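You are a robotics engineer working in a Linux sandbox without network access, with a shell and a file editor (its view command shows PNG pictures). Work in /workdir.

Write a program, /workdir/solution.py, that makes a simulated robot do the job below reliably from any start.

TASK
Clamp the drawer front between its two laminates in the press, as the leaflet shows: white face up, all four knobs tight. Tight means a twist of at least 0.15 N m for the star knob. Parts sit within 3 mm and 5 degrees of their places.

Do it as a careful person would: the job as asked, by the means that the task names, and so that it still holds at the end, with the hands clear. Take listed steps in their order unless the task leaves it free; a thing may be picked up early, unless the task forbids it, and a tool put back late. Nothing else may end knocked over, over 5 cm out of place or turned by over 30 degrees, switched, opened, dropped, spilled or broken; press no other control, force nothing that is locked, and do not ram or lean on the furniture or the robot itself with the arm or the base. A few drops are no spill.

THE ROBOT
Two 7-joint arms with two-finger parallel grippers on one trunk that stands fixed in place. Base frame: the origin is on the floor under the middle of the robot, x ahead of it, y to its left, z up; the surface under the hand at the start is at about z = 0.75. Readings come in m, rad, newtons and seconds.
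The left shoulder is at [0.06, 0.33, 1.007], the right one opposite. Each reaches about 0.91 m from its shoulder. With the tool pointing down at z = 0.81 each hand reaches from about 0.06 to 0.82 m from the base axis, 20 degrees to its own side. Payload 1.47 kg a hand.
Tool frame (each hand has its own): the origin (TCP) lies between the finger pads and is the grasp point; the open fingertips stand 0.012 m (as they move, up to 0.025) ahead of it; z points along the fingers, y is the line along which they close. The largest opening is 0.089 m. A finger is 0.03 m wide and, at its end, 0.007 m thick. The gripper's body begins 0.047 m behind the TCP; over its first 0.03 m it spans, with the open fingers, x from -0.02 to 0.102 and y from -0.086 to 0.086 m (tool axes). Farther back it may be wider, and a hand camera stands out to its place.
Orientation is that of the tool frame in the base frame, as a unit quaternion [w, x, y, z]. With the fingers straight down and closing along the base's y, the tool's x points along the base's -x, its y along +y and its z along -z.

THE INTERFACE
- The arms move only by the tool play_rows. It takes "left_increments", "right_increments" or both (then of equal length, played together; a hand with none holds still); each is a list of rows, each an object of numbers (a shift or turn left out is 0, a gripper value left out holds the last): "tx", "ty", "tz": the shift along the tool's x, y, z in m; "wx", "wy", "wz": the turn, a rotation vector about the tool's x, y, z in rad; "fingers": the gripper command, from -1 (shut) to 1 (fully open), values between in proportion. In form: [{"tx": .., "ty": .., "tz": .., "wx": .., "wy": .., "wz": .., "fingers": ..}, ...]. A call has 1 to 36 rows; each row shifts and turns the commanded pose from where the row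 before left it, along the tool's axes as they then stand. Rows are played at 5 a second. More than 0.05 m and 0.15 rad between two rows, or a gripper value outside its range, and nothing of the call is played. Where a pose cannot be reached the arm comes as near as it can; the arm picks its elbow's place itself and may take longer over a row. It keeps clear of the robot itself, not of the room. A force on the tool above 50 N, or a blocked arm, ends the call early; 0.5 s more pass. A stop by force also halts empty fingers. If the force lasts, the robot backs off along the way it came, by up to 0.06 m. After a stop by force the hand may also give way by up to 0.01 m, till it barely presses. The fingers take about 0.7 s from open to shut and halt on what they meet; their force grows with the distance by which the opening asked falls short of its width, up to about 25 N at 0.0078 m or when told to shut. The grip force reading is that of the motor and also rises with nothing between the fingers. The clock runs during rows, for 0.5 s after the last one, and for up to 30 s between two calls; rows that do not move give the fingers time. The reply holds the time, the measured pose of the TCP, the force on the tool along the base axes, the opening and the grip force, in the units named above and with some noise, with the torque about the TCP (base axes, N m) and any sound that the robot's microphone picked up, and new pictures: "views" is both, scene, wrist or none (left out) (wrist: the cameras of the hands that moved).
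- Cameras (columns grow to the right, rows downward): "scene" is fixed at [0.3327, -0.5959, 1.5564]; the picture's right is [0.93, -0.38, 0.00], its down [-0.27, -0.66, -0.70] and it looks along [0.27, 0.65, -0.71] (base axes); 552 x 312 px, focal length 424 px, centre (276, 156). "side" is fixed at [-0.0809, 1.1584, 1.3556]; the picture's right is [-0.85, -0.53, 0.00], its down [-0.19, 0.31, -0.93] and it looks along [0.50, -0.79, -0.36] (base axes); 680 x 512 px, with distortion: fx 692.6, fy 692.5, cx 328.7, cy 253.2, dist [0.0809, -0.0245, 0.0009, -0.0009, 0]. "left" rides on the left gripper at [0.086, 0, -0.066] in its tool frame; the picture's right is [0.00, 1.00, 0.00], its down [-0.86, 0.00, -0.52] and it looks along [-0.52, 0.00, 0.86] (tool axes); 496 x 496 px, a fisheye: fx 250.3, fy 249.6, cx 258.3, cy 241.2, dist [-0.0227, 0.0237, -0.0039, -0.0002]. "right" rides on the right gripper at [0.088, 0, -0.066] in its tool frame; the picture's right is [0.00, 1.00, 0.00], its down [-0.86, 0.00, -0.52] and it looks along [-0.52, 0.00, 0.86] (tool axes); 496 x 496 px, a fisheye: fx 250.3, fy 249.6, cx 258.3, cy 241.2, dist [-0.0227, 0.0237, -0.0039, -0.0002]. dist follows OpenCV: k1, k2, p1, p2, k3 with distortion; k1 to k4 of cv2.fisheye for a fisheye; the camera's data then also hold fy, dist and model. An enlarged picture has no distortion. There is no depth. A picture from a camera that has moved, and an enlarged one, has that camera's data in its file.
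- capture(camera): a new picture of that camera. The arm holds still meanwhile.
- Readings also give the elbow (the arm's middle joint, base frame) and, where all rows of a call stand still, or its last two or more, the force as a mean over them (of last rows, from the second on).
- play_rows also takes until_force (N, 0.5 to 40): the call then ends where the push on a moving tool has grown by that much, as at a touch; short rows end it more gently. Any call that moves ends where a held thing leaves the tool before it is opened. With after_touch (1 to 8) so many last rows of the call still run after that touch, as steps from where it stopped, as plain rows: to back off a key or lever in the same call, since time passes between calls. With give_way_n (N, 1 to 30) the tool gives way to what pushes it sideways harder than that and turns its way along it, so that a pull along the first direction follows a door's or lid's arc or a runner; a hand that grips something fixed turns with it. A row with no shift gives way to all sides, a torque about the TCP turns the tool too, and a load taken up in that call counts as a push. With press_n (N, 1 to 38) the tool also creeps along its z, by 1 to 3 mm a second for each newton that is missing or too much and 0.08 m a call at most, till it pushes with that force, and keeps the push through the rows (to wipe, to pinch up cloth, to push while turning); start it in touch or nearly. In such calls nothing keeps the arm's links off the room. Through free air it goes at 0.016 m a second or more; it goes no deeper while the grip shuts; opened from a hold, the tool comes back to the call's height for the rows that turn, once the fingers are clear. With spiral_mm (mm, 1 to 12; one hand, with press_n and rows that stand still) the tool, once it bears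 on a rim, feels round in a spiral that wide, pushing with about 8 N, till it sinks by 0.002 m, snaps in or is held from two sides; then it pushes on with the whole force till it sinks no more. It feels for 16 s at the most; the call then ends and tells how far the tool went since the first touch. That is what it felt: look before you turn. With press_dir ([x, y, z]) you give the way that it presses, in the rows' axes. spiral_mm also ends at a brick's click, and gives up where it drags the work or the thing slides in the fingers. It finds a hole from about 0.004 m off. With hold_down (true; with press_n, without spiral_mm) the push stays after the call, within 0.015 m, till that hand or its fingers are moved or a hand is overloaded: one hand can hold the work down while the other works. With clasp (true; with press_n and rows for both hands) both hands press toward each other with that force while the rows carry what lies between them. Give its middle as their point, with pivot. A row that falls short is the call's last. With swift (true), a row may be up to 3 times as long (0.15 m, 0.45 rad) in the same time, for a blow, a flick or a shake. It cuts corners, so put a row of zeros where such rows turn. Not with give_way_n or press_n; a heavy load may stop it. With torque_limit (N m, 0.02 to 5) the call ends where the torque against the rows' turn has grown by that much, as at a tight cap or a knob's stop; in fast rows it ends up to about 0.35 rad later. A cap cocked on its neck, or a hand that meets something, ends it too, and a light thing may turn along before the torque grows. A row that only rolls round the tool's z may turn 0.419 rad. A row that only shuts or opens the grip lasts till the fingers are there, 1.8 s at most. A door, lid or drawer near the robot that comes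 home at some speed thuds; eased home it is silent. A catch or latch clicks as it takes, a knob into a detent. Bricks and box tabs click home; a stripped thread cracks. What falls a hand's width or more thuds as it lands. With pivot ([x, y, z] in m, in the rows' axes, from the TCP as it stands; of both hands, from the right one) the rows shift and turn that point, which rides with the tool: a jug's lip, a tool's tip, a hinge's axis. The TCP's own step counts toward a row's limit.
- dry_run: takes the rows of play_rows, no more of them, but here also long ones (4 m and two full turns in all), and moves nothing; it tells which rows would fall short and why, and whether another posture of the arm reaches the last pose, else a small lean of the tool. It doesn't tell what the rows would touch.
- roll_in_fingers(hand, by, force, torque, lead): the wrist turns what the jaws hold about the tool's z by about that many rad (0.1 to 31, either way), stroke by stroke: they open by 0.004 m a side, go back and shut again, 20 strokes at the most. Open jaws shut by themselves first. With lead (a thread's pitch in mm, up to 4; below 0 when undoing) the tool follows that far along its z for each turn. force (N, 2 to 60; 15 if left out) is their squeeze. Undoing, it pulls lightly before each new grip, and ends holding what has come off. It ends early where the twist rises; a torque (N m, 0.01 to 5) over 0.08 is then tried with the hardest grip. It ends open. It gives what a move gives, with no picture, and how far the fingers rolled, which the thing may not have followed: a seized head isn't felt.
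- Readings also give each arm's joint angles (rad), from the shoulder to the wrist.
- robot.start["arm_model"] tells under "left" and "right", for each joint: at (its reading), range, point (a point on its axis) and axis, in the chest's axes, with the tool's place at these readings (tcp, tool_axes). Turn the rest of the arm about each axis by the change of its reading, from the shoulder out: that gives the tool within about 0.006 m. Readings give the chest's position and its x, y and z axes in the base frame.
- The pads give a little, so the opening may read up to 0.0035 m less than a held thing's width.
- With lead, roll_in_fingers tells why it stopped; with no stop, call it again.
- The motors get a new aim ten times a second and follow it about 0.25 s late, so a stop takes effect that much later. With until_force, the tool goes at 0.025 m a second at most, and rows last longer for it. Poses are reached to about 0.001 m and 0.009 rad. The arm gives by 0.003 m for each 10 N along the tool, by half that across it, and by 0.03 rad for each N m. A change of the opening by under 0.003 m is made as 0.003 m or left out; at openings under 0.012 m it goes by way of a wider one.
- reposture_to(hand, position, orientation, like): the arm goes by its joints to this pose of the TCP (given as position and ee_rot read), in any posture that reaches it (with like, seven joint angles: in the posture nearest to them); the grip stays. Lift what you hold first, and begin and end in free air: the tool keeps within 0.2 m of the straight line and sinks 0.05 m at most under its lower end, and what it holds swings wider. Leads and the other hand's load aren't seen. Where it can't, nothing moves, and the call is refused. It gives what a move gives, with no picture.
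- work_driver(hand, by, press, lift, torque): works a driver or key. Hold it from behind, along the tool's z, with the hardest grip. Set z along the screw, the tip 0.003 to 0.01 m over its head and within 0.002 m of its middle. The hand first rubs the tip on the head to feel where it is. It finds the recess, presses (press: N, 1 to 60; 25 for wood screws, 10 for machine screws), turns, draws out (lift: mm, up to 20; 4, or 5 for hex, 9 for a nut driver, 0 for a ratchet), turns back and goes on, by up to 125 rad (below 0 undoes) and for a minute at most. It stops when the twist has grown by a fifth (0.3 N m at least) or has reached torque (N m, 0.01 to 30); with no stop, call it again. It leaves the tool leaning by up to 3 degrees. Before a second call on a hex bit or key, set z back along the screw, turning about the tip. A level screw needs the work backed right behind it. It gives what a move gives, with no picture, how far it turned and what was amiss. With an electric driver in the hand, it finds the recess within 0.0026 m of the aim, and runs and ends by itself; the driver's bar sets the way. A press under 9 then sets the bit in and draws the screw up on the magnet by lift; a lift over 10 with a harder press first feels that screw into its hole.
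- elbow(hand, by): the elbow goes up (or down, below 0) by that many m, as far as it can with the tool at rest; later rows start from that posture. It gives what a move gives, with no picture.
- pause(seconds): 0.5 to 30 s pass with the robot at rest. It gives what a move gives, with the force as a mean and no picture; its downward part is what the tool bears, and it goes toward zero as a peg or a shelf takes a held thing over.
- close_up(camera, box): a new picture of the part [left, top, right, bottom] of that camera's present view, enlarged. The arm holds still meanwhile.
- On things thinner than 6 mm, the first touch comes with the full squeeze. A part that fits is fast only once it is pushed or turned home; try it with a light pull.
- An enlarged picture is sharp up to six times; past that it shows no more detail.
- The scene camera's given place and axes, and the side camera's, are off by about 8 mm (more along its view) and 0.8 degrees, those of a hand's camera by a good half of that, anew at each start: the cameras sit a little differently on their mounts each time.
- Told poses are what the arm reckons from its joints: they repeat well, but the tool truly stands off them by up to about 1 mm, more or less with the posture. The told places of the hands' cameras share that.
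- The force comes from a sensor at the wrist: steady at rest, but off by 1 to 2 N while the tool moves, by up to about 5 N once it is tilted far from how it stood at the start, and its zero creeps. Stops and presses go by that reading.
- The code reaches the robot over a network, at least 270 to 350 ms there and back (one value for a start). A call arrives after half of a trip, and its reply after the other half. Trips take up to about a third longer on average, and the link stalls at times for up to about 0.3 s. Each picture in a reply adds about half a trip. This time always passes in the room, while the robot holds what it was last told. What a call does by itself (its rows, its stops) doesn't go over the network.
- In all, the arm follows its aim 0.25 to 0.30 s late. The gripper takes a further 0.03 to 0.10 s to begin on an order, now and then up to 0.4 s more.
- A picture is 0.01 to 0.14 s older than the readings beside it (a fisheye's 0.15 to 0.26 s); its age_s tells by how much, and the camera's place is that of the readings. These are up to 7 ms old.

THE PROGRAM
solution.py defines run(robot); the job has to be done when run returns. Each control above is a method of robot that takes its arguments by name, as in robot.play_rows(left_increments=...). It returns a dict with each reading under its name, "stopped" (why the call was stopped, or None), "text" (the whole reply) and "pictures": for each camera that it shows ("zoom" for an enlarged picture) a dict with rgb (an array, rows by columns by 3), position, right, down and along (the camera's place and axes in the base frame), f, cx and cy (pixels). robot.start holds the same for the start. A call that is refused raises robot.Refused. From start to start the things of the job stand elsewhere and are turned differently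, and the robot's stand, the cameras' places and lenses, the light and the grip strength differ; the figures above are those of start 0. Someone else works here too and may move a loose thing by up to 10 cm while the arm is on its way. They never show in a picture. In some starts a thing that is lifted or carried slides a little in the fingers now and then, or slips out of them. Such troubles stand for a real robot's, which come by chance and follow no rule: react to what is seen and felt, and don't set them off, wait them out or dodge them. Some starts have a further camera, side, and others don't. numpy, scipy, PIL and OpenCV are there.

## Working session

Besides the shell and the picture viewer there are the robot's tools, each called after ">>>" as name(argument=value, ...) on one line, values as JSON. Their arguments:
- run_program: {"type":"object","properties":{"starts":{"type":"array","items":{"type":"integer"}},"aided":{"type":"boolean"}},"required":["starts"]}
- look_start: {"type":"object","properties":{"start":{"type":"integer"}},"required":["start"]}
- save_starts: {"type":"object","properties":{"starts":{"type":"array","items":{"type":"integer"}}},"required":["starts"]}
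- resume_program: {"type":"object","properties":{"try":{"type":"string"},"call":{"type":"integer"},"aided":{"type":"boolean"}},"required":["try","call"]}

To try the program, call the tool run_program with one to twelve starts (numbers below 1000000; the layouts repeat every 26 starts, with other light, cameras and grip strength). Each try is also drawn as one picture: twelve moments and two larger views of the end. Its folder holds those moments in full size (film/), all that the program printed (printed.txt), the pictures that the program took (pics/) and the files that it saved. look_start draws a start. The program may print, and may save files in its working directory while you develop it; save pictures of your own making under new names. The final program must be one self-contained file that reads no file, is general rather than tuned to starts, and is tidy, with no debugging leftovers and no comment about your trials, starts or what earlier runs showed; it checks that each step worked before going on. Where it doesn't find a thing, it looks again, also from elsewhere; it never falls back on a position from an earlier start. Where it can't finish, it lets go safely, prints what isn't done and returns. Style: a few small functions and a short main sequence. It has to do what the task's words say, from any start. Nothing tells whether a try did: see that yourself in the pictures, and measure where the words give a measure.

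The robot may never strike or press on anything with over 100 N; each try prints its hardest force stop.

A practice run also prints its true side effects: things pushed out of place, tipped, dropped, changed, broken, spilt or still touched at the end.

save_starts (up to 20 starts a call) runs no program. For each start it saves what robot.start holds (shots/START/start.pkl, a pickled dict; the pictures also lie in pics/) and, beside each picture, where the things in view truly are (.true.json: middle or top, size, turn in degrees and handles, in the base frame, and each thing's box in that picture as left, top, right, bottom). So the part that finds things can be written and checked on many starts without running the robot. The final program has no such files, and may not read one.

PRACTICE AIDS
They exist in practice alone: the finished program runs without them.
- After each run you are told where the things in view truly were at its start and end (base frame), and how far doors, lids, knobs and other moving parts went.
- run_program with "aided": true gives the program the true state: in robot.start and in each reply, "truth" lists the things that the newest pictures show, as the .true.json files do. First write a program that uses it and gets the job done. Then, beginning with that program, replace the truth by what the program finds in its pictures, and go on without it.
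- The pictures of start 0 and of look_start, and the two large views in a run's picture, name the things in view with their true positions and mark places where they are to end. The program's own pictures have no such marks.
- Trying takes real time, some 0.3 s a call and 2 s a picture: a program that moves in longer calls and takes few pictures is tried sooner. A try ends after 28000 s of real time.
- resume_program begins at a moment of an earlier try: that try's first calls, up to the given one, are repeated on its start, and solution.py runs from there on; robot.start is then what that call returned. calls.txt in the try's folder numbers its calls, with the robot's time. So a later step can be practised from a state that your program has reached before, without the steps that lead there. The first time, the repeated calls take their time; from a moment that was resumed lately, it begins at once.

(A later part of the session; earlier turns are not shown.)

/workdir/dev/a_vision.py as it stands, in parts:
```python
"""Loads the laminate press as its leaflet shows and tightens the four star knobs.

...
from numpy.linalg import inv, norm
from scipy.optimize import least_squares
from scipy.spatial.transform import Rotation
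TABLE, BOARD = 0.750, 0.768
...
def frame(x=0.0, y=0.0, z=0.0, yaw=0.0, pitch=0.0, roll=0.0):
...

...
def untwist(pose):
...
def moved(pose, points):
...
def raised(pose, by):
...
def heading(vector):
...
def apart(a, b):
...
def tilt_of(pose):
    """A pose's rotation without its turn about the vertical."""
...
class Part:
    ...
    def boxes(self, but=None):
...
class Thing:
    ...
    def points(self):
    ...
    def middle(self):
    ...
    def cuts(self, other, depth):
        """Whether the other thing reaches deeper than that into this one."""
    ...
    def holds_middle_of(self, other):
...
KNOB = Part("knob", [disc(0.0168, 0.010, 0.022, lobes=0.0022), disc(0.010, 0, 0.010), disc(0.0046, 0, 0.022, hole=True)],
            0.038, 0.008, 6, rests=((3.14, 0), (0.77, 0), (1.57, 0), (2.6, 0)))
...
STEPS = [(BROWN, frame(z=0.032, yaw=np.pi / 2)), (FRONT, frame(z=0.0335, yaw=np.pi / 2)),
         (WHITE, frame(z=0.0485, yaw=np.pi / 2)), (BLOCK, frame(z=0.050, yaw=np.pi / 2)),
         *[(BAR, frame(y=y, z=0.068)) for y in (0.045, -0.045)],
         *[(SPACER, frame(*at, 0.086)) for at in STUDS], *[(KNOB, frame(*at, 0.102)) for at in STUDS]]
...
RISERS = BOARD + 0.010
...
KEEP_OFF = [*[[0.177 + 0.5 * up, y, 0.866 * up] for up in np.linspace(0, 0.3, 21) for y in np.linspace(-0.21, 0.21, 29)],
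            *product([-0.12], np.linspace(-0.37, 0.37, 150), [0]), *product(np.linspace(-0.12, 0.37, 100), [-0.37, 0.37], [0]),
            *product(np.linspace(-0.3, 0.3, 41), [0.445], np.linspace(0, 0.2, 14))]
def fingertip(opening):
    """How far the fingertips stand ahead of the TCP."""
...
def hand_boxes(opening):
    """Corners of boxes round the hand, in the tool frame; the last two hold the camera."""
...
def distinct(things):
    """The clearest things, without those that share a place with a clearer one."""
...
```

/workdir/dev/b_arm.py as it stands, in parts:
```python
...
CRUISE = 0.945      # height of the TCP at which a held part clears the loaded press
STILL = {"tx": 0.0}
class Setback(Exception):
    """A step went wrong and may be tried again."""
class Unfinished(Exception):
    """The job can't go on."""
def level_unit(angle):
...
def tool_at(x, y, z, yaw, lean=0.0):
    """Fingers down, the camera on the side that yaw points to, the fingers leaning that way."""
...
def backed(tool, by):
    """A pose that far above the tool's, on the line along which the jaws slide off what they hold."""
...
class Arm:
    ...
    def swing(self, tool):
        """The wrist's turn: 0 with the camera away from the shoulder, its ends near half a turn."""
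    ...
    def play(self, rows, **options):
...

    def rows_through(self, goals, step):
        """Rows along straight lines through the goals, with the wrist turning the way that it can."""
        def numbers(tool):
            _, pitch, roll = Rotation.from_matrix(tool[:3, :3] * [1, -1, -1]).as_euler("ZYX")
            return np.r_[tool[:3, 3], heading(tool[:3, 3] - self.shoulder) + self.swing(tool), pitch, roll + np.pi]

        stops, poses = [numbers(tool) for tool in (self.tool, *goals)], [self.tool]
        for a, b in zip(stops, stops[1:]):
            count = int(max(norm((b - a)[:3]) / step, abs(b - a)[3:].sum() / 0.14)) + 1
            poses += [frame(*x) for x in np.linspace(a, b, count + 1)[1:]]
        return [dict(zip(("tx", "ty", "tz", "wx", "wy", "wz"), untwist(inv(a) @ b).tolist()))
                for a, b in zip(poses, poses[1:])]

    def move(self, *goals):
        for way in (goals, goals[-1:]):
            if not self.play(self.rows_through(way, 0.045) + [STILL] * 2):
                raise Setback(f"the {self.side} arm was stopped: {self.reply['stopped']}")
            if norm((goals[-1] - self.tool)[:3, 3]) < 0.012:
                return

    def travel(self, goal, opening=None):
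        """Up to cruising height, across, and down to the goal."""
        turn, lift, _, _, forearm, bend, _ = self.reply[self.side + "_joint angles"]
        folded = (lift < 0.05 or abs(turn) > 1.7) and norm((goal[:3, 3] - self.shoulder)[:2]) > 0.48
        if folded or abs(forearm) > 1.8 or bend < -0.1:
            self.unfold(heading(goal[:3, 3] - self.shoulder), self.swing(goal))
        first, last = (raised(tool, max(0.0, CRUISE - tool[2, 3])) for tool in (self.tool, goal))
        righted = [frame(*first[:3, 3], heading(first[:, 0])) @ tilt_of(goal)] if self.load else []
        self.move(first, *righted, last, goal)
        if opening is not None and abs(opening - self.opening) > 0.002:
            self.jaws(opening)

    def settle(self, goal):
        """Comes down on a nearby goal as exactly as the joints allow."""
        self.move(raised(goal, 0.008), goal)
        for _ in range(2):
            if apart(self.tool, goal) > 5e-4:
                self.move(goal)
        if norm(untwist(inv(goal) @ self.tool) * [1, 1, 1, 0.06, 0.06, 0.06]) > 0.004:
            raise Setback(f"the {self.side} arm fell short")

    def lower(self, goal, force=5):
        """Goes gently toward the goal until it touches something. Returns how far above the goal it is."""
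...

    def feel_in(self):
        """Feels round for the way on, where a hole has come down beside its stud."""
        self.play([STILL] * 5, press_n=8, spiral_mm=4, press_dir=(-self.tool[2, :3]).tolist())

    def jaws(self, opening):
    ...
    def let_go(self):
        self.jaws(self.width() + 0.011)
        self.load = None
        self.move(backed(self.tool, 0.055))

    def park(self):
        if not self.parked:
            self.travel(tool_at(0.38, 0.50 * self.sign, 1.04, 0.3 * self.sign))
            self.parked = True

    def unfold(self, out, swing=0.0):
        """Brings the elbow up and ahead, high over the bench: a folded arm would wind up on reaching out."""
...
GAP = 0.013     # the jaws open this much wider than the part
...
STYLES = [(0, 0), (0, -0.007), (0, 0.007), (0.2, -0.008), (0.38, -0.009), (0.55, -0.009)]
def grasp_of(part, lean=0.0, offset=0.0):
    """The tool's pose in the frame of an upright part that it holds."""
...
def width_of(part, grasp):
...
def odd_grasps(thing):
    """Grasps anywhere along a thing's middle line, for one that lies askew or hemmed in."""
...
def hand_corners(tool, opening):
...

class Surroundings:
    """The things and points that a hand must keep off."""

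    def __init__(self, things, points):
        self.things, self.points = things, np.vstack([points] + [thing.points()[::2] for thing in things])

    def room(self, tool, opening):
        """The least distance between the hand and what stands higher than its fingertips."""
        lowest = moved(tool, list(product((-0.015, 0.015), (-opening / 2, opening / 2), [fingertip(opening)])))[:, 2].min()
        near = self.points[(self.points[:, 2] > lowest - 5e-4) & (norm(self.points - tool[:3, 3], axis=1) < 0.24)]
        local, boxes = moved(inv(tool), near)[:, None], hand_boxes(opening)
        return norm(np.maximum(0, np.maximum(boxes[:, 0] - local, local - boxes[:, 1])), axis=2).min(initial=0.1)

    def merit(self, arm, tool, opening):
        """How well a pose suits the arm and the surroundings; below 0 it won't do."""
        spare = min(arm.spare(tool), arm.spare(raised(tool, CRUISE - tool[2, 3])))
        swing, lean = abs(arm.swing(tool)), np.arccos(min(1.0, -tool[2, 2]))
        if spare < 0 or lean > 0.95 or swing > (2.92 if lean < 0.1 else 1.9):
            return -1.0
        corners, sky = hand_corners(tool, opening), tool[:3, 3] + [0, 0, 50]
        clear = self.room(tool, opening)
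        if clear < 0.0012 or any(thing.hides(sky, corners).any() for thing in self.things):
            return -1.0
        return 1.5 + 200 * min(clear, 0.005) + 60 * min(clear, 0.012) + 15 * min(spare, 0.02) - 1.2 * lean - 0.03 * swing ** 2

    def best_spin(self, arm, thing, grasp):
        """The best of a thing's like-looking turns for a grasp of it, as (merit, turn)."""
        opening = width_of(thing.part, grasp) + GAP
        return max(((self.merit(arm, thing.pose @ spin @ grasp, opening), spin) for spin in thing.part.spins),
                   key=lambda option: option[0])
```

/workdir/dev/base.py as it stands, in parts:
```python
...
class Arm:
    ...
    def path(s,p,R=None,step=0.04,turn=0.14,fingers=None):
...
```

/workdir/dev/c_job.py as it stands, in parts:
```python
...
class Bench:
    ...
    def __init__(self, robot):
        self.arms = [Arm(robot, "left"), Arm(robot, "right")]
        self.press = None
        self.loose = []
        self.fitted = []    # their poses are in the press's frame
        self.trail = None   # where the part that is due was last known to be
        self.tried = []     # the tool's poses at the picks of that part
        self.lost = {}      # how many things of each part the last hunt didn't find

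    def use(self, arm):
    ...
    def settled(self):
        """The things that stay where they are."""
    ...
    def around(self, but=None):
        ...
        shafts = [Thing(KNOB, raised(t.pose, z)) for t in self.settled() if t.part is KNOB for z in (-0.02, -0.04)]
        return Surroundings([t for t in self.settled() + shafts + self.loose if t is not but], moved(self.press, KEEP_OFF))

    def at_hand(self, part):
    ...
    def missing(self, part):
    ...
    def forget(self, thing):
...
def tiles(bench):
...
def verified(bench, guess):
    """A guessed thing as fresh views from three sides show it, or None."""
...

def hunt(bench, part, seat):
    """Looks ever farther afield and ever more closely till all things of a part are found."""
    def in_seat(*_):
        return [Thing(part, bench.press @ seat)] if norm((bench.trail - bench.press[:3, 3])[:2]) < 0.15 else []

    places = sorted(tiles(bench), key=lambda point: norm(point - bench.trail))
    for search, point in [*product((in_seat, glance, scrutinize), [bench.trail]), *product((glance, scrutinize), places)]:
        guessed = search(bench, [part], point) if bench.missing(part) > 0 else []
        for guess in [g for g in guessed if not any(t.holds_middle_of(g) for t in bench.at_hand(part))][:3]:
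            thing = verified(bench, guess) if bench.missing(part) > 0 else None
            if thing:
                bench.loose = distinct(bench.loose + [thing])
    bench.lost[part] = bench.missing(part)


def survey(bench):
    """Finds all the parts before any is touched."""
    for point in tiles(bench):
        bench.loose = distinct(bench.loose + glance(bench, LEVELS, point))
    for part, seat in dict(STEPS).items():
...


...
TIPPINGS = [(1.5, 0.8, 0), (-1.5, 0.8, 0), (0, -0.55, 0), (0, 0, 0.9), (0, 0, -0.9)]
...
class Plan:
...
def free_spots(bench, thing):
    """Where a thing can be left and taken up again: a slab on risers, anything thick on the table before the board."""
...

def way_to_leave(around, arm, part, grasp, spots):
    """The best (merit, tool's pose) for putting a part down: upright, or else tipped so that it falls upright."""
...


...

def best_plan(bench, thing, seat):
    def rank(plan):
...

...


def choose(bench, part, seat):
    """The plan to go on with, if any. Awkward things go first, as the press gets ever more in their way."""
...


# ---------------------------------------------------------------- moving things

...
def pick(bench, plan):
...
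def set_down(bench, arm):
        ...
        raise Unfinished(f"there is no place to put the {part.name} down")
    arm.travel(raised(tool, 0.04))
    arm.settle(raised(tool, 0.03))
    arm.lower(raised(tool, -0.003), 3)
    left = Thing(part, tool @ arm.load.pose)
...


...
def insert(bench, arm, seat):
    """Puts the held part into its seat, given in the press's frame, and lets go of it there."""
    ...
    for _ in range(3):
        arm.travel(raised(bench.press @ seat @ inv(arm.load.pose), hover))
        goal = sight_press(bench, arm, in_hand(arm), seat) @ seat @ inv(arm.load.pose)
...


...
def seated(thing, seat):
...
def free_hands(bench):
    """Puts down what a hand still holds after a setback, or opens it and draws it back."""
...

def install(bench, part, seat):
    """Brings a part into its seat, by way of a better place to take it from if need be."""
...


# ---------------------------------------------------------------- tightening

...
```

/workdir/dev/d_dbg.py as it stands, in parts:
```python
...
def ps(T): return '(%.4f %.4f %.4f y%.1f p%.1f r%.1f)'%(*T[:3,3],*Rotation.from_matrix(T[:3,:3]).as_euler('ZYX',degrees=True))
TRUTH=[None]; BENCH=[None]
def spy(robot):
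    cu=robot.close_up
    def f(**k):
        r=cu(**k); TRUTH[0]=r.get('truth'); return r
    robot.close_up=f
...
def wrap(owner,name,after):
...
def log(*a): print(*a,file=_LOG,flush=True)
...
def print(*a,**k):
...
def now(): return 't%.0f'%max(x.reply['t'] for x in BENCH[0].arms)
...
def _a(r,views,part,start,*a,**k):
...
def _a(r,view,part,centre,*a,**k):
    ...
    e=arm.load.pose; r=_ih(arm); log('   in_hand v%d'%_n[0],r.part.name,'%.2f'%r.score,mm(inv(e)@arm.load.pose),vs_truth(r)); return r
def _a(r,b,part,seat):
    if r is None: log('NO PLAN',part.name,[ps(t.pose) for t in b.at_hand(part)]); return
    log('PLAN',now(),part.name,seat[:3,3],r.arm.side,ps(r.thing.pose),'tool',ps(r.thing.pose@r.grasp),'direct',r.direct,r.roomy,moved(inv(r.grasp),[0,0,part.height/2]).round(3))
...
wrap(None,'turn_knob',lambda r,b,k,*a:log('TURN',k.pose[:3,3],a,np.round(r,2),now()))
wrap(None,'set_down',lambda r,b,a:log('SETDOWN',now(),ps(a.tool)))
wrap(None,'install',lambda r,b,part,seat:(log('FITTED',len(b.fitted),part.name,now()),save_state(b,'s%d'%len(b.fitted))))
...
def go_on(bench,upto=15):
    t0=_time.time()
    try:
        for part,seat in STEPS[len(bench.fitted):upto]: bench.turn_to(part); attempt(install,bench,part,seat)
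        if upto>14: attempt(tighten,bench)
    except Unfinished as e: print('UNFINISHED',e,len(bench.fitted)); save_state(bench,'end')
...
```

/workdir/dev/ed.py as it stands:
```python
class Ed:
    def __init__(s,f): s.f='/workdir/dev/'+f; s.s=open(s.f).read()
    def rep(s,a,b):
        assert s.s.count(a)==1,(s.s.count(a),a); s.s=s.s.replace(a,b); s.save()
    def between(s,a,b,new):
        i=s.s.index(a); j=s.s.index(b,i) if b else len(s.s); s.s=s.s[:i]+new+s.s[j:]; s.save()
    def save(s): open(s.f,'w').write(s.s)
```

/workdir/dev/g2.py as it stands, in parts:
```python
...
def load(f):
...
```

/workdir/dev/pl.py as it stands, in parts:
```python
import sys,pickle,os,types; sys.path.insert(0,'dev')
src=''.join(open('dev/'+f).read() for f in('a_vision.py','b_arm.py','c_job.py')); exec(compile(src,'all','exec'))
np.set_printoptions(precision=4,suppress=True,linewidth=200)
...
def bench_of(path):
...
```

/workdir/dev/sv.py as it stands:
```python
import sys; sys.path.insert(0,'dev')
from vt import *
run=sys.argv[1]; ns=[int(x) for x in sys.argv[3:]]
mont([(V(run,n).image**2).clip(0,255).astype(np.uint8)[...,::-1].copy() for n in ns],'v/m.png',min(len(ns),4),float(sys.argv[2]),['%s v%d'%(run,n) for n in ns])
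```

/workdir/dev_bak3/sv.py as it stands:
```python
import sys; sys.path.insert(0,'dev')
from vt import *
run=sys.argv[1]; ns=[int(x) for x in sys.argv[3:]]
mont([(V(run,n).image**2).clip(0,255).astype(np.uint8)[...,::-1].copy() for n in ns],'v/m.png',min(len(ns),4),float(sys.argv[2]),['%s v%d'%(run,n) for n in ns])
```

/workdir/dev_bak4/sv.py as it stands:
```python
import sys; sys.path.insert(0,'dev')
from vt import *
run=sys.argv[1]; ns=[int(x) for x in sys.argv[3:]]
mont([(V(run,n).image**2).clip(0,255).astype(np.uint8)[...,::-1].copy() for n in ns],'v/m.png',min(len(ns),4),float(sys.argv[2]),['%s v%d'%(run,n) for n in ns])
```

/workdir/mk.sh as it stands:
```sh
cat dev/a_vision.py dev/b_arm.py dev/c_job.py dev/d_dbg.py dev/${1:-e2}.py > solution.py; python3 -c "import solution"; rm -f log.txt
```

View /workdir/runs/029_start7/film.png

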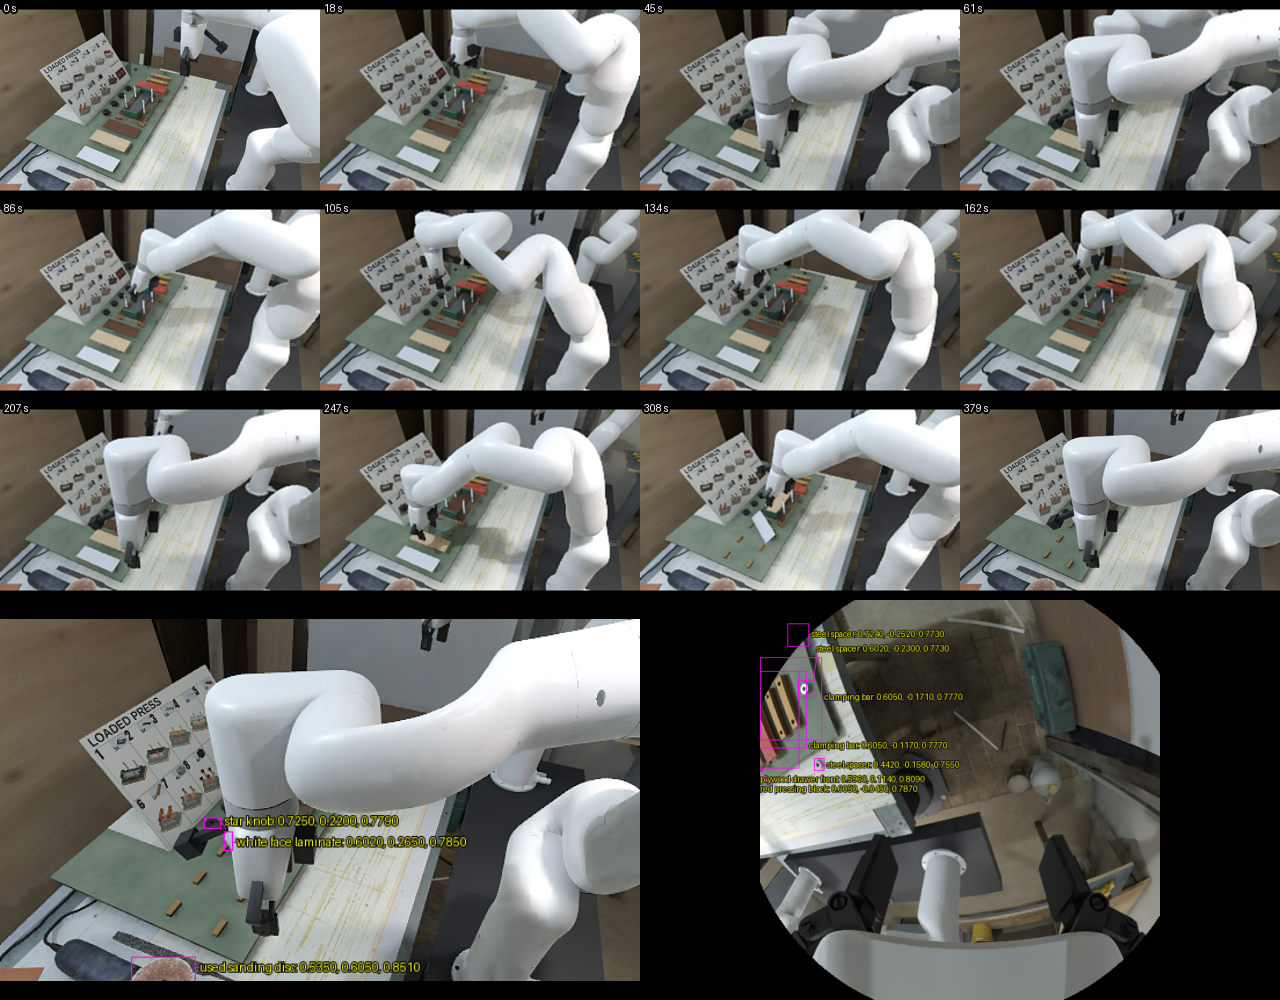

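```bash
cd /workdir && for f in runs/025_start*/log.txt; do awk -v f=$(echo $f|cut -d/ -f2) '/INJECT (brown|white)/{p=1; print f, $0; next} p&&/PLAN|PRINT Try|SETD/&&!/injected/{print "      " $0} /FITTED/{p=0}' $f; done | sed 's/laminate//; s/\[0\. *0\. *0\.0[0-9]*\]//' | cut -c1-190
```

```text
025_start0 INJECT brown  row 21 [0.    0.002 0.08 ] -> [[-0.001, -0.001, 0.033, -90.0, 0]]
025_start0 INJECT white  row 15 [-0.001 -0.     0.146] -> [[0.002, 0.033, 0.056, -71.0, 5]]
      PLAN t621 white   left (0.5988 0.1486 0.8244 y-71.0 p4.3 r0.4) tool (0.6098 0.1165 0.8404 y-71.0 p0.0 r-179.6) direct False True [-0.034  0.     0.015]
      SETDOWN t649 (0.6392 0.3608 0.8526 y-0.2 p-4.1 r-179.8)
      PLAN t649 white   left (0.6060 0.3610 0.7780 y0.0 p0.0 r0.0) tool (0.6060 0.3610 0.7968 y0.0 p0.0 r180.0) direct True True [0.    0.    0.018]
025_start1 INJECT brown  row 2 [0.009 0.161 0.177] -> [[0.009, 0.161, 0.011, 2.0, 0]]
      PLAN t270 brown   left (0.6048 0.2261 0.7780 y2.4 p0.0 r0.0) tool (0.5979 0.2258 0.7968 y2.4 p0.0 r180.0) direct True True [0.007 0.    0.018]
025_start1 INJECT white  row 10 [0.004 0.111 0.177] -> [[0.006, 0.173, 0.017, -43.0, 5]]
      PLAN t433 white   left (0.6016 0.2370 0.7846 y137.2 p3.4 r2.6) tool (0.6014 0.2384 0.8033 y-42.8 p-3.4 r177.4) direct True True [-0.     0.     0.018]
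025_start10 INJECT brown  row 11 [0.002 0.04  0.177] -> [[-0.106, 0.149, 0.003, -7.0, 8]]
      PLAN t365 brown   left (0.4874 0.3628 0.7702 y172.6 p8.1 r-0.6) tool (0.4917 0.3620 0.7898 y-7.4 p-8.1 r-179.4) direct True True [-0.007  0.     0.018]
      PRINT Trying again: the fingers didn't get the brown .
      PLAN t471 brown   left (0.4874 0.3601 0.7700 y172.9 p7.9 r-0.4) tool (0.4879 0.3599 0.7916 y-7.2 p-19.4 r-179.6) direct True True [-0.008  0.     0.019]
025_start10 INJECT white  row 16 [0.001 0.001 0.147] -> [[0.005, 0.023, 0.066, -85.0, 11]]
      PLAN t662 white   left (0.5987 0.2362 0.8344 y-84.7 p-1.0 r10.6) tool (0.5959 0.2292 0.8529 y-84.7 p-1.0 r-169.4) direct True True [-0.007  0.     0.018]
025_start11 INJECT brown  row 16 [0.001 0.001 0.147] -> [[0.001, 0.007, 0.06, -88.0, 0]]
      PLAN t350 brown   left (0.5973 0.2213 0.8271 y-88.1 p0.0 r0.0) tool (0.5973 0.2213 0.8459 y-88.1 p0.0 r-180.0) direct True True [0.    0.    0.018]
025_start11 INJECT white  row 5 [0.006 0.25  0.178] -> [[0.012, 0.331, 0.011, -4.0, 0]]
      PLAN t677 white   left (0.6093 0.5452 0.7780 y176.3 p0.0 r0.0) tool (0.6163 0.5448 0.7968 y-3.7 p0.0 r180.0) direct True True [-0.007  0.     0.018]
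025_start2 INJECT brown  row 13 [0.002 0.013 0.177] -> [[0.005, 0.037, 0.05, -62.0, 12]]
      PLAN t377 brown   left (0.6010 0.1509 0.8183 y117.8 p-11.3 r-1.2) tool (0.6240 0.1064 0.8269 y-62.4 p0.0 r-178.8) direct False True [-0.05  -0.     0.008]
      SETDOWN t406 (0.6527 0.2742 0.8523 y0.1 p-11.2 r179.9)
      PLAN t406 brown   left (0.6053 0.2743 0.7780 y-180.0 p0.0 r0.0) tool (0.6123 0.2743 0.7968 y0.0 p0.0 r180.0) direct True True [-0.007  0.     0.018]
025_start2 INJECT white  row 21 [0.    0.001 0.082] -> [[-0.0, 0.001, 0.049, -90.0, 0]]
025_start3 INJECT brown  row 29 [-0.    -0.001  0.083] -> [[-0.0, -0.0, 0.033, -90.0, 0]]
025_start3 INJECT white  row 21 [ 0.    -0.001  0.082] -> [[-0.001, -0.0, 0.049, -90.0, 0]]
025_start4 INJECT brown  row 3 [0.009 0.148 0.177] -> [[0.013, 0.16, 0.011, 0.0, 0]]
      PLAN t289 brown   left (0.6081 0.2242 0.7780 y0.0 p0.0 r0.0) tool (0.6151 0.2242 0.7968 y0.0 p0.0 r180.0) direct True True [-0.007  0.     0.018]
025_start4 INJECT white  row 15 [-0.    -0.     0.146] -> [[0.003, 0.036, 0.056, -80.0, 5]]
      PLAN t466 white   left (0.5983 0.1006 0.8242 y99.5 p-4.5 r0.2) tool (0.6040 0.0671 0.8361 y-80.4 p0.0 r179.8) direct False True [-0.034  0.     0.011]
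      SETDOWN t495 (0.6397 0.3108 0.8508 y0.1 p-4.5 r180.0)
      PLAN t495 white   left (0.6057 0.3105 0.7780 y179.9 p0.0 r0.0) tool (0.6057 0.3105 0.7968 y-0.1 p0.0 r180.0) direct True True [-0.     0.     0.018]
025_start5 INJECT brown  row 13 [0.001 0.013 0.177] -> [[0.002, 0.043, 0.051, -59.0, 12]]
      PLAN t344 brown   left (0.5966 0.1580 0.8192 y-59.0 p12.0 r1.6) tool (0.6305 0.1006 0.8236 y-59.3 p0.0 r-178.4) direct False True [-0.067 -0.     0.004]
      SETDOWN t372 (0.6698 0.2750 0.8531 y-0.1 p-12.0 r179.8)
      PLAN t372 brown   left (0.6055 0.2748 0.7780 y-0.1 p0.0 r0.0) tool (0.6125 0.2748 0.7968 y-0.1 p0.0 r180.0) direct True True [-0.007  0.     0.018]
025_start5 INJECT white  row 9 [0.005 0.139 0.178] -> [[0.006, 0.205, 0.011, -34.0, 0]]
      PLAN t494 white   left (0.6009 0.3196 0.7780 y146.3 p0.0 r0.0) tool (0.6067 0.3157 0.7968 y-33.7 p0.0 r180.0) direct True True [-0.007  0.     0.018]
025_start6 INJECT brown  row 3 [0.01  0.147 0.176] -> [[0.008, 0.156, 0.011, 1.0, 0]]
      PLAN t292 brown   left (0.6035 0.2706 0.7780 y0.6 p0.0 r0.0) tool (0.6105 0.2707 0.7968 y0.6 p0.0 r180.0) direct True True [-0.007  0.     0.018]
025_start6 INJECT white  row 23 [-0.    -0.001  0.082] -> [[0.0, 0.0, 0.049, -90.0, 0]]
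025_start7 INJECT brown  row 12 [0.001 0.026 0.176] -> [[-0.004, 0.052, 0.053, -56.0, 13]]
      PLAN t342 brown   left (0.5905 0.1652 0.8205 y-56.2 p12.7 r2.0) tool (0.6270 0.1096 0.8240 y-56.6 p0.0 r-178.0) direct False True [-0.066  0.     0.003]
      SETDOWN t371 (0.6692 0.2740 0.8524 y0.0 p-12.7 r179.6)
      PLAN t371 brown   left (0.6053 0.2738 0.7780 y-0.1 p0.0 r0.0) tool (0.6123 0.2738 0.7968 y-0.1 p0.0 r180.0) direct True True [-0.007  0.     0.018]
025_start7 INJECT white  row 16 [0.    0.    0.148] -> [[0.001, 0.015, 0.055, -87.0, 4]]
      PLAN t574 white   left (0.5963 0.1277 0.8228 y-87.3 p3.6 r0.2) tool (0.5962 0.1265 0.8415 y-87.3 p3.6 r-179.8) direct True True [0.    0.    0.018]
025_start8 INJECT brown  row 8 [0.005 0.08  0.177] -> [[-0.004, 0.129, 0.01, 0.0, 1]]
      NO PLAN brown  ['(0.5912 0.2467 0.7780 y0.3 p0.0 r0.0)']
025_start9 INJECT brown  row 22 [ 0.    -0.     0.082] -> [[0.0, 0.001, 0.033, -90.0, 0]]
025_start9 INJECT white  row 2 [0.011 0.331 0.177] -> [[0.009, 0.331, 0.011, 1.0, 0]]
      PLAN t389 white   left (0.6042 0.4444 0.7780 y1.0 p0.0 r0.0) tool (0.6112 0.4445 0.7968 y1.0 p0.0 r180.0) direct True True [-0.007  0.     0.018]
```

```bash
cd /workdir && python3 - <<'E'
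import sys; sys.path.insert(0,'dev')
from ed import Ed
b=Ed('b_arm.py')
b.between('    def rows_through(self, goals, step):','    def move(self, *goals):','''    def poses_through(self, goals, step):
        """Poses along straight lines through the goals, with the wrist turning the way that it can."""
        def numbers(tool):
            _, pitch, roll = Rotation.from_matrix(tool[:3, :3] * [1, -1, -1]).as_euler("ZYX")
            return np.r_[tool[:3, 3], heading(tool[:3, 3] - self.shoulder) + self.swing(tool), pitch, roll + np.pi]

        stops, poses = [numbers(tool) for tool in goals], [goals[0]]
        for a, b in zip(stops, stops[1:]):
            count = int(np.ceil(max(norm((b - a)[:3]) / step, abs(b - a)[3:].sum() / 0.14) - 0.001))
            poses += [frame(*x) for x in np.linspace(a, b, count + 1)[1:]]
        return poses

    def rows_through(self, goals, step):
        poses = self.poses_through([self.tool, *goals], step)
        return [dict(zip(("tx", "ty", "tz", "wx", "wy", "wz"), untwist(inv(a) @ b).tolist()))
                for a, b in zip(poses, poses[1:])]

''')
b.between('    def travel(self, goal, opening=None):','    def settle(self, goal):','''    def way_to(self, goal):
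        """Gets the arm ready for a journey, and gives its stops at cruising height; it turns only while fairly upright."""
        turn, lift, _, _, forearm, bend, _ = self.reply[self.side + "_joint angles"]
        folded = (lift < 0.05 or abs(turn) > 1.7) and norm((goal[:3, 3] - self.shoulder)[:2]) > 0.48
        if folded or abs(forearm) > 1.8 or bend < -0.1:
            self.unfold(heading(goal[:3, 3] - self.shoulder), self.swing(goal))
        first, last = (raised(tool, max(0.0, CRUISE - tool[2, 3])) for tool in (self.tool, goal))
        tilt = next((tilt_of(tool) for tool in (goal, self.tool) if tool[2, 2] < -0.8), frame(roll=np.pi))
        return [first, *(frame(*tool[:3, 3], heading(tool[:, 0])) @ tilt for tool in (first, last)), last]

    def travel(self, goal, opening):
        """Takes the empty hand up, across and down to the goal, with the jaws never wider than they will be there."""
        if opening < self.opening - 0.002:
            self.jaws(opening)
        self.move(*self.way_to(goal), goal)
        if opening > self.opening + 0.002:
            self.jaws(opening)

    def carry(self, goal, around):
        """Takes the load to the goal no higher than the way needs, so that it wouldn't fall far."""
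        way = self.poses_through(self.way_to(goal), 0.03)
        heights = [self.tool[2, 3], *maximum_filter1d([around.safe_height(self, tool) for tool in way], 3), goal[2, 3]]
        self.move(*[raised(tool, min(max(heights[:i + 2]), max(heights[i + 1:])) - tool[2, 3])
                    for i, tool in enumerate(way)], goal)

''')
b.rep('''    def feel_in(self):
        """Feels round for the way on, where a hole has come down beside its stud."""
        self.play([STILL] * 5, press_n=8, spiral_mm=4, press_dir=(-self.tool[2, :3]).tolist())
''','''    def bear_down(self, rows, force, **options):
        self.play(rows, press_n=force, press_dir=(-self.tool[2, :3]).tolist(), **options)

    def feel_in(self):
        """Feels round for the way on, where a hole has come down beside its stud."""
        self.bear_down([STILL] * 5, 8, spiral_mm=4)
''')
b.rep('''        self.jaws(self.width() + 0.011)
''','''        """Opens the jaws, the less the nearer one finger is to the ground, and draws them back."""
        self.jaws(self.width() + 0.011 - 0.007 * abs(self.tool[2, 1]))
''')
b.rep('0.3 * self.sign))','0.3 * self.sign), self.opening)')
b.between('class Surroundings:','    def merit(self, arm, tool, opening):','''class Surroundings:
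    """The things and points that a hand must keep off, and the poses that it has tried among them."""

    def __init__(self, things, points, tried):
        self.things, self.tried = things, tried
        self.points = np.vstack([points] + [thing.points()[::2] for thing in things])

    def tries(self, tool):
        return sum(abs(tool - earlier)[:3].max() < 0.1 and apart(tool, earlier) < 0.005 for earlier in self.tried)

    def gap(self, pose, boxes, level):
        """The least distance between boxes in that pose and what stands higher than the level."""
        near = self.points[(self.points[:, 2] > level) & (norm(self.points - pose[:3, 3], axis=1) < 0.24)]
        local = moved(inv(pose), near)[:, None]
        return norm(np.maximum(0, np.maximum(boxes[:, 0] - local, local - boxes[:, 1])), axis=2).min(initial=0.1)

    def room(self, tool, opening):
        """The least distance between the hand and what stands higher than its fingertips."""
        tips = moved(tool, list(product((-0.015, 0.015), (-opening / 2, opening / 2), [fingertip(opening)])))
        return self.gap(tool, hand_boxes(opening), tips[:, 2].min() - 5e-4)

    def safe_height(self, arm, tool):
        """The least height of the TCP at which a hand and its load pass well clear of everything."""
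        lowest = np.vstack([hand_corners(tool, arm.opening), moved(tool, arm.load.points())])[:, 2].min()
        bodies = (frame(), hand_boxes(arm.opening)), (arm.load.pose, arm.load.part.boxes())
        for lift in np.arange(BOARD + 0.03 - lowest, 0.04, 0.006)[::-1]:
            if any(self.gap(raised(tool, lift - 0.006) @ pose, boxes, RISERS) < 0.02 for pose, boxes in bodies):
                break
        return tool[2, 3] + lift

''')
b.rep('np.arccos(min(1.0, -tool[2, 2]))','np.arccos(np.clip(-tool[2, 2], -1, 1))')
a=Ed('a_vision.py')
a.rep('from scipy.optimize','from scipy.ndimage import maximum_filter1d\nfrom scipy.optimize')
c=Ed('c_job.py')
c.rep("# the tool's poses at the picks of that part","# the tool's poses at which that part was taken, slid or put down")
c.rep('''        return Surroundings([t for t in self.settled() + shafts + self.loose if t is not but], moved(self.press, KEEP_OFF))''',
'''        things = [thing for thing in self.settled() + shafts + self.loose if thing is not but]
        return Surroundings(things, moved(self.press, KEEP_OFF), self.tried)''')
c.between('def hunt(bench, part, seat):','def survey(bench):','''def hunt(bench, part, seat):
    """Looks ever farther afield and ever more closely till the things of a part are found."""
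    def in_seat(*_):
        return [Thing(part, bench.press @ seat)] if norm((bench.trail - bench.press[:3, 3])[:2]) < 0.15 else []

    def wanting():
        return bench.missing(part) > bench.lost.get(part, 0) or not bench.at_hand(part)

    places = sorted(tiles(bench), key=lambda point: norm(point - bench.trail))
    for search, point in [*product((in_seat, glance, scrutinize), [bench.trail]), *product((glance, scrutinize), places)]:
        guessed = search(bench, [part], point) if wanting() else []
        for guess in [g for g in guessed if not any(t.holds_middle_of(g) for t in bench.at_hand(part))][:3]:
            thing = verified(bench, guess) if wanting() else None
            if thing:
                bench.loose = distinct(bench.loose + [thing])
    bench.lost[part] = max(0, bench.missing(part))


''')
c.between('def way_to_leave(','def best_plan(','''def tipped(around, arm, part, grasp, spot, tipping):
    """A (merit, tool's pose) for standing a part on its edge at the spot, so that it falls upright or nearer to it."""
    (swing, lean, roll), width = tipping, width_of(part, grasp)
    tool = tool_at(0, 0, 0, heading(spot[:3, 3] - arm.shoulder) + swing, lean) @ frame(roll=roll)
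    held = Thing(part, tool @ inv(grasp))
    edge = held.points()[:, 2].min()
    fall = max(0.0, edge - hand_corners(tool, width + 0.002)[:, 2].min())
    tool[:3, 3] = spot[:3, 3] - [*held.middle()[:2], edge - fall]
    merit = around.merit(arm, raised(tool, 0.005), width + GAP)
    upright = 2 - np.arccos(np.clip(held.pose[2, 2] if part is KNOB else abs(held.pose[2, 2]), -1, 1)) / 1.6
    return 2 + 0.2 * merit + 4 * upright - (40 + 150 * abs(roll)) * fall - 0.3 * around.tries(tool) if merit > 0 else -1.0, tool


def way_to_leave(around, arm, part, grasp, spots):
    """The best (merit, tool's pose) for putting a part down: upright, or else tipped."""
    options = [(-1.0, None)]
    for spot in spots:
        merit, turn = around.best_spin(arm, Thing(part, spot), grasp)
        options.append((merit + 10 * (merit > 0), spot @ turn @ grasp))
    if max(merit for merit, _ in options) < 0:
        options += [tipped(around, arm, part, grasp, spot, tipping) for spot, tipping in product(spots, TIPPINGS)]
    return max(options, key=lambda option: option[0])


def takings(bench, around, thing, odd):
    """A thing's usual or odd grasps that can be made, as (merit, arm, grasp): the best of each attitude and depth."""
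    part, kinds = thing.part, {}
    for arm, grasp in product(bench.arms, odd_grasps(thing) if odd else [grasp_of(part, *style) for style in STYLES]):
        width = width_of(part, grasp)
        merit, turn = (around.merit(arm, thing.pose @ grasp, width + GAP), frame()) if odd else around.best_spin(arm, thing, grasp)
        tool = thing.pose @ turn @ grasp
        way_in = (around.room(backed(tool, by), width + GAP) > 0.001 for by in (0.018, 0.036, 0.055))
        if merit > 0 and around.tries(tool) < 2 and around.room(tool, width - 0.002) > 0 and all(way_in):
            x, _, z = moved(inv(tool), thing.middle())
            kind = arm, *grasp[2, :3].round(1), round(z / 0.004), round(x / 0.007) * (part.round or not odd)
            kinds.setdefault(kind, []).append((merit - 0.8 * around.tries(tool) - 15 * abs(x) - 40 * odd * z, arm, turn @ grasp))
    return [max(options, key=lambda option: option[0]) for options in kinds.values()]


def plans_for(bench, thing, seat, odd):
    """The ways to take a thing by which it can then be fitted, or at least be put down again."""
    part, around, spots = thing.part, bench.around(but=thing), free_spots(bench, thing)
    for taking, arm, grasp in takings(bench, around, thing, odd):
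        fitting = around.best_spin(arm, Thing(part, bench.press @ seat), grasp)[0]
        leaving = fitting if fitting > 0 else way_to_leave(around, arm, part, grasp, spots)[0]
        if leaving > 0:
            roomy = around.room(thing.pose @ grasp, width_of(part, grasp) + GAP) > 0.004
            yield Plan(arm, thing, grasp, fitting > 0, roomy, taking + leaving)


''')
c.between('def choose(bench, part, seat):','# ---------------------------------------------------------------- moving things','''def choose(bench, things, seat):
    """The plan to go on with, if any. Awkward things go first, as the press gets ever more in their way."""
    plans = filter(None, [best_plan(bench, thing, seat) for thing in things])
    return max(plans, key=lambda plan: (plan.roomy, plan.direct, plan.merit * (-1) ** plan.roomy), default=None)


def slides_for(bench, thing):
    """The ways to slide a thing by a fingertip on its top to where it can be taken, as (merit, arm, tool's pose, shift)."""
    around, axes = bench.around(but=thing), thing.pose[:3, :3].T
    *level, steep = np.argsort(abs(axes[:, 2]))
    top = thing.middle() + axes[steep] * np.sign(axes[steep, 2]) * np.ptp(thing.part.points[:, steep]) / 2
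    tools = [tool_at(*top, yaw, lean) @ frame(offset, 0, -fingertip(0)) for yaw in np.arange(0, 6.2, np.pi / 6)
             for lean, offset in ((0, 0), (0, -0.011), (0, 0.011), (0.3, 0.015), (0.6, 0.015))]
    touches = [(arm, tool) for arm, tool in product(bench.arms, tools) if around.merit(arm, tool, 0) > 0]
    for angle, length in product(np.arange(0, 6.2, np.pi / 6), (0.025, 0.055, 0.09)):
        shift = length * level_unit(angle) @ axes[level]
        way = [Thing(thing.part, frame(*k * shift + [0, 0, 0.002]) @ thing.pose) for k in np.linspace(0.1, 1, 10)]
        if not touches or any(other.cuts(step, 0.001) for other, step in product(around.things, way)):
            continue
        slid = Thing(thing.part, frame(*shift) @ thing.pose)
        grasps = takings(bench, around, slid, odd=False) or takings(bench, around, slid, odd=not thing.part.round)
        for arm, tool in touches if grasps else []:
            merit = min(around.merit(arm, frame(*k * shift) @ tool, 0) for k in (0, 0.33, 0.67, 1))
            if merit > 0:
                yield merit + max(grasp[0] for grasp in grasps) - 15 * length - 0.8 * around.tries(tool), arm, tool, shift


''')
c.rep('''    arm.travel(raised(tool, 0.04))
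    arm.settle(raised(tool, 0.03))
''','''    bench.tried.append(tool)
    arm.carry(raised(tool, 0.038), bench.around())
    arm.settle(raised(tool, 0.03))
''')
c.rep('arm.travel(raised(bench.press @ seat @ inv(arm.load.pose), hover))','arm.carry(raised(bench.press @ seat @ inv(arm.load.pose), hover), bench.around())')
c.between('def install(bench, part, seat):','# ---------------------------------------------------------------- tightening','''def slide_clear(bench, thing):
    """Slides a thing that no grasp fits to a better place. Tells whether there was a way."""
    _, arm, tool, shift = max(slides_for(bench, thing), key=lambda option: option[0], default=[None] * 4)
    if arm:
        bench.tried.append(tool)
        bench.use(arm).travel(raised(tool, 0.03), 0.0)
        arm.settle(raised(tool, 0.015))
        bench.forget(thing)
        if arm.lower(raised(tool, -0.008), 3) > 0.003:
            arm.bear_down([STILL] * 3 + arm.rows_through([frame(*shift) @ arm.tool], 0.003), 4)
            bench.trail += shift
        arm.move(raised(arm.tool, 0.05))
    return bool(arm)


def make_room(bench, things):
    """Frees one of the things that can't be taken: slides it, or else takes its nearest loose neighbour away."""
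    if any(slide_clear(bench, thing) for thing in things):
        return
    for other in sorted(bench.loose, key=lambda other: apart(other.pose, things[0].pose)):
        near = apart(other.pose, things[0].pose) < other.part.radius + things[0].part.radius + 0.02
        plan = best_plan(bench, other, dict(STEPS)[other.part]) if near else None
        if plan:
            return pick(bench, plan)
    raise Unfinished(f"no {things[0].part.name} can be taken")


def install(bench, part, seat):
    """Brings a part into its seat, by way of a better place to take it from if need be."""
    for _ in range(4):
        free_hands(bench)
        hunt(bench, part, seat)
        things = [thing for thing in bench.at_hand(part) if thing.middle()[2] > BOARD + 0.03] or bench.at_hand(part)
        if not things:
            raise Unfinished(f"no {part.name} is to be found")
        for thing in things:
            if seated(thing, bench.press @ seat):
                bench.loose.remove(thing)
                return bench.fitted.append(Thing(part, seat))
        plan = choose(bench, things, seat)
        if plan is None:
            make_room(bench, things)
            continue
        pick(bench, plan)
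        if plan.direct:
            insert(bench, plan.arm, seat)
    raise Setback(f"the {part.name} isn't fitted yet")


''')
d=Ed('d_dbg.py')
d.rep('''def _a(r,b,part,seat):
''','''def _a(r,b,ts,seat):
    part=ts[0].part
''')
d.rep("wrap(None,'set_down'","wrap(None,'slide_clear',lambda r,b,t:log('SLIDE',r,now(),ps(t.pose),ps(b.tried[-1]) if r else '',b.trail))\nwrap(None,'set_down'")
d.rep('''    def f(**k):
        r=cu(**k)''','''    t0=_time.time()
    def f(**k):
        if _time.time()-t0>CAP[0]: raise Unfinished('development time cap')
        r=cu(**k)''')
d.rep("TRUTH=[None]; BENCH=[None]","TRUTH=[None]; BENCH=[None]; CAP=[5000]")
E
cat > dev/q1.py <<'E'
from pl import *
import time
for r in ('029_start2','029_start5','029_start7','029_start14','029_start17','025_start8'):
    b=bench_of(r+'/end'); part,seat=STEPS[len(b.fitted)]; t=b.at_hand(part)[0]; t0=time.time()
    p=best_plan(b,t,seat); t1=time.time()
    o=sorted(slides_for(b,t),key=lambda o:-o[0])
    print(r,part.name,ps(inv(b.press)@t.pose),'plan',bool(p),len(o),'%.0fs %.0fs'%(t1-t0,time.time()-t1))
    for m,a,tool,sh in o[:2]: print('    %.2f'%m,a.side,ps(inv(b.press)@tool),sh,'room %.4f'%b.around(but=t).room(tool,0),'swing %.2f'%a.swing(tool))
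E
OMP_NUM_THREADS=1 python3 dev/q1.py
```

```text
029_start2 bar (0.0043 -0.1311 0.0124 y1.5 p-0.1 r-89.9) plan False 186 1s 7s
    4.66 left (0.0136 -0.1276 0.0479 y-29.9 p0.0 r180.0) [-0.09   -0.0023 -0.0001] room 0.0135 swing 0.04
    4.65 left (0.0096 -0.1316 0.0479 y-59.9 p0.0 r180.0) [-0.09   -0.0023 -0.0001] room 0.0176 swing -0.48
029_start5 bar (0.2441 -0.3128 0.0000 y133.3 p0.0 r0.0) plan False 54 0s 3s
    4.84 right (0.2426 -0.3128 0.0467 y-0.0 p-34.4 r180.0) [-0.0243 -0.0058  0.    ] room 0.0498 swing -0.17
    4.84 right (0.2428 -0.3135 0.0467 y30.0 p-34.4 r180.0) [-0.0243 -0.0058  0.    ] room 0.0595 swing 0.36
029_start7 white laminate (0.0067 0.1503 0.0170 y144.3 p1.2 r31.6) plan False 0 0s 1s
029_start14 spacer (0.1618 -0.0468 0.0000 y0.6 p0.0 r0.0) plan False 0 1s 0s
029_start17 spacer (-0.0768 0.0169 0.0000 y0.1 p0.0 r0.0) plan False 30 6s 16s
    5.25 right (-0.0878 0.0169 0.0345 y-179.7 p0.0 r180.0) [-0.0217 -0.0124  0.    ] room 0.0025 swing 2.46
    5.24 left (-0.0878 0.0169 0.0345 y-179.7 p0.0 r180.0) [-0.0217 -0.0124  0.    ] room 0.0025 swing -2.55
025_start8 brown laminate (-0.0041 0.1306 0.0100 y0.2 p0.0 r0.0) plan False 433 0s 7s
    6.27 left (0.0014 0.1402 0.0360 y60.0 p0.0 r180.0) [-0.0001  0.025   0.    ] room 0.0205 swing 1.18
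    6.25 left (-0.0041 0.1306 0.0360 y-90.0 p0.0 r-180.0) [-0.0001  0.025   0.    ] room 0.0156 swing -1.42
```

```bash
cd /workdir && cat > dev/q2.py <<'E'
from pl import *
for r in ('029_start7','029_start14'):
    b=bench_of(r+'/end'); part,seat=STEPS[len(b.fitted)]; thing=b.at_hand(part)[0]
    around, axes = b.around(but=thing), thing.pose[:3, :3].T
    *level, steep = np.argsort(abs(axes[:, 2]))
    top = thing.middle() + axes[steep] * np.sign(axes[steep, 2]) * np.ptp(thing.part.points[:, steep]) / 2
    tools = [tool_at(*top, yaw, lean) @ frame(offset, 0, -fingertip(0)) for yaw in np.arange(0, 6.2, np.pi / 6)
             for lean, offset in ((0, 0), (0, -0.011), (0, 0.011), (0.3, 0.015), (0.6, 0.015))]
    print(len([(arm, tool) for arm, tool in product(b.arms, tools) if around.merit(arm, tool, 0) > 0]))
    for angle in np.arange(0, 6.2, np.pi / 6):
        u=level_unit(angle) @ axes[level]
        k=next((k for k in range(0,100,2) if any(o.cuts(Thing(part,frame(*k*1e-3*u+[0,0,0.002])@thing.pose),0.001) for o in around.things)),100)
        print(u,k,[len(takings(b,around,Thing(part,frame(*l*u)@thing.pose),o)) for l in (0.012,0.025,0.055) for o in (False,True) if l*1e3<k and not(o and part.round)])
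    print(moved(inv(b.press)@thing.pose,[[.085,.028,0],[.085,-.028,0],[-.085,.028,0],[-.085,-.028,0]]))
E
OMP_NUM_THREADS=1 python3 dev/q2.py; ls runs/029_start7/v*.pkl | tail -3; python3 dev/sv.py 029_start7 1.0 $(ls runs/029_start7/v*.pkl | tail -3 | sed 's/.*v0*//; s/.pkl//')
```

```text
45
[-0.8095  0.5868 -0.0217] 100 [0, 0, 0, 0, 0, 0]
[-0.9556  0.1666  0.243 ] 20 [0, 0]
[-0.8457 -0.2982  0.4425] 12 []
[-0.5092 -0.6831  0.5235] 10 []
[-0.0363 -0.885   0.4642] 12 []
[ 0.4464 -0.8497  0.2805] 20 [0, 0]
[ 0.8095 -0.5868  0.0217] 36 [0, 0, 0, 0]
[ 0.9556 -0.1666 -0.243 ] 10 []
[ 0.8457  0.2982 -0.4425] 6 []
[ 0.5092  0.6831 -0.5235] 6 []
[ 0.0363  0.885  -0.4642] 4 []
[-0.4464  0.8497 -0.2805] 10 []
[[-0.0764  0.1807  0.0298]
 [-0.048   0.2191  0.0005]
 [ 0.0615  0.0815  0.0335]
 [ 0.0899  0.1198  0.0042]]
0
[1.     0.0089 0.    ] 100 [0, 0, 0]
[0.8615 0.5077 0.    ] 100 [0, 0, 0]
[0.4923 0.8704 0.    ] 2 []
[-0.0089  1.      0.    ] 2 []
[-0.5077  0.8615  0.    ] 2 []
[-0.8704  0.4923  0.    ] 2 []
[-1.     -0.0089  0.    ] 2 []
[-0.8615 -0.5077  0.    ] 2 []
[-0.4923 -0.8704  0.    ] 34 [0, 0]
[ 0.0089 -1.      0.    ] 56 [0, 0, 0]
[ 0.5077 -0.8615  0.    ] 100 [0, 0, 0]
[ 0.8704 -0.4923  0.    ] 100 [0, 0, 0]
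[[ 0.2465 -0.0179  0.    ]
 [ 0.2471 -0.0739  0.    ]
 [ 0.0765 -0.0197  0.    ]
 [ 0.0771 -0.0757  0.    ]]
runs/029_start7/v045.pkl
runs/029_start7/v046.pkl
runs/029_start7/v047.pkl
```

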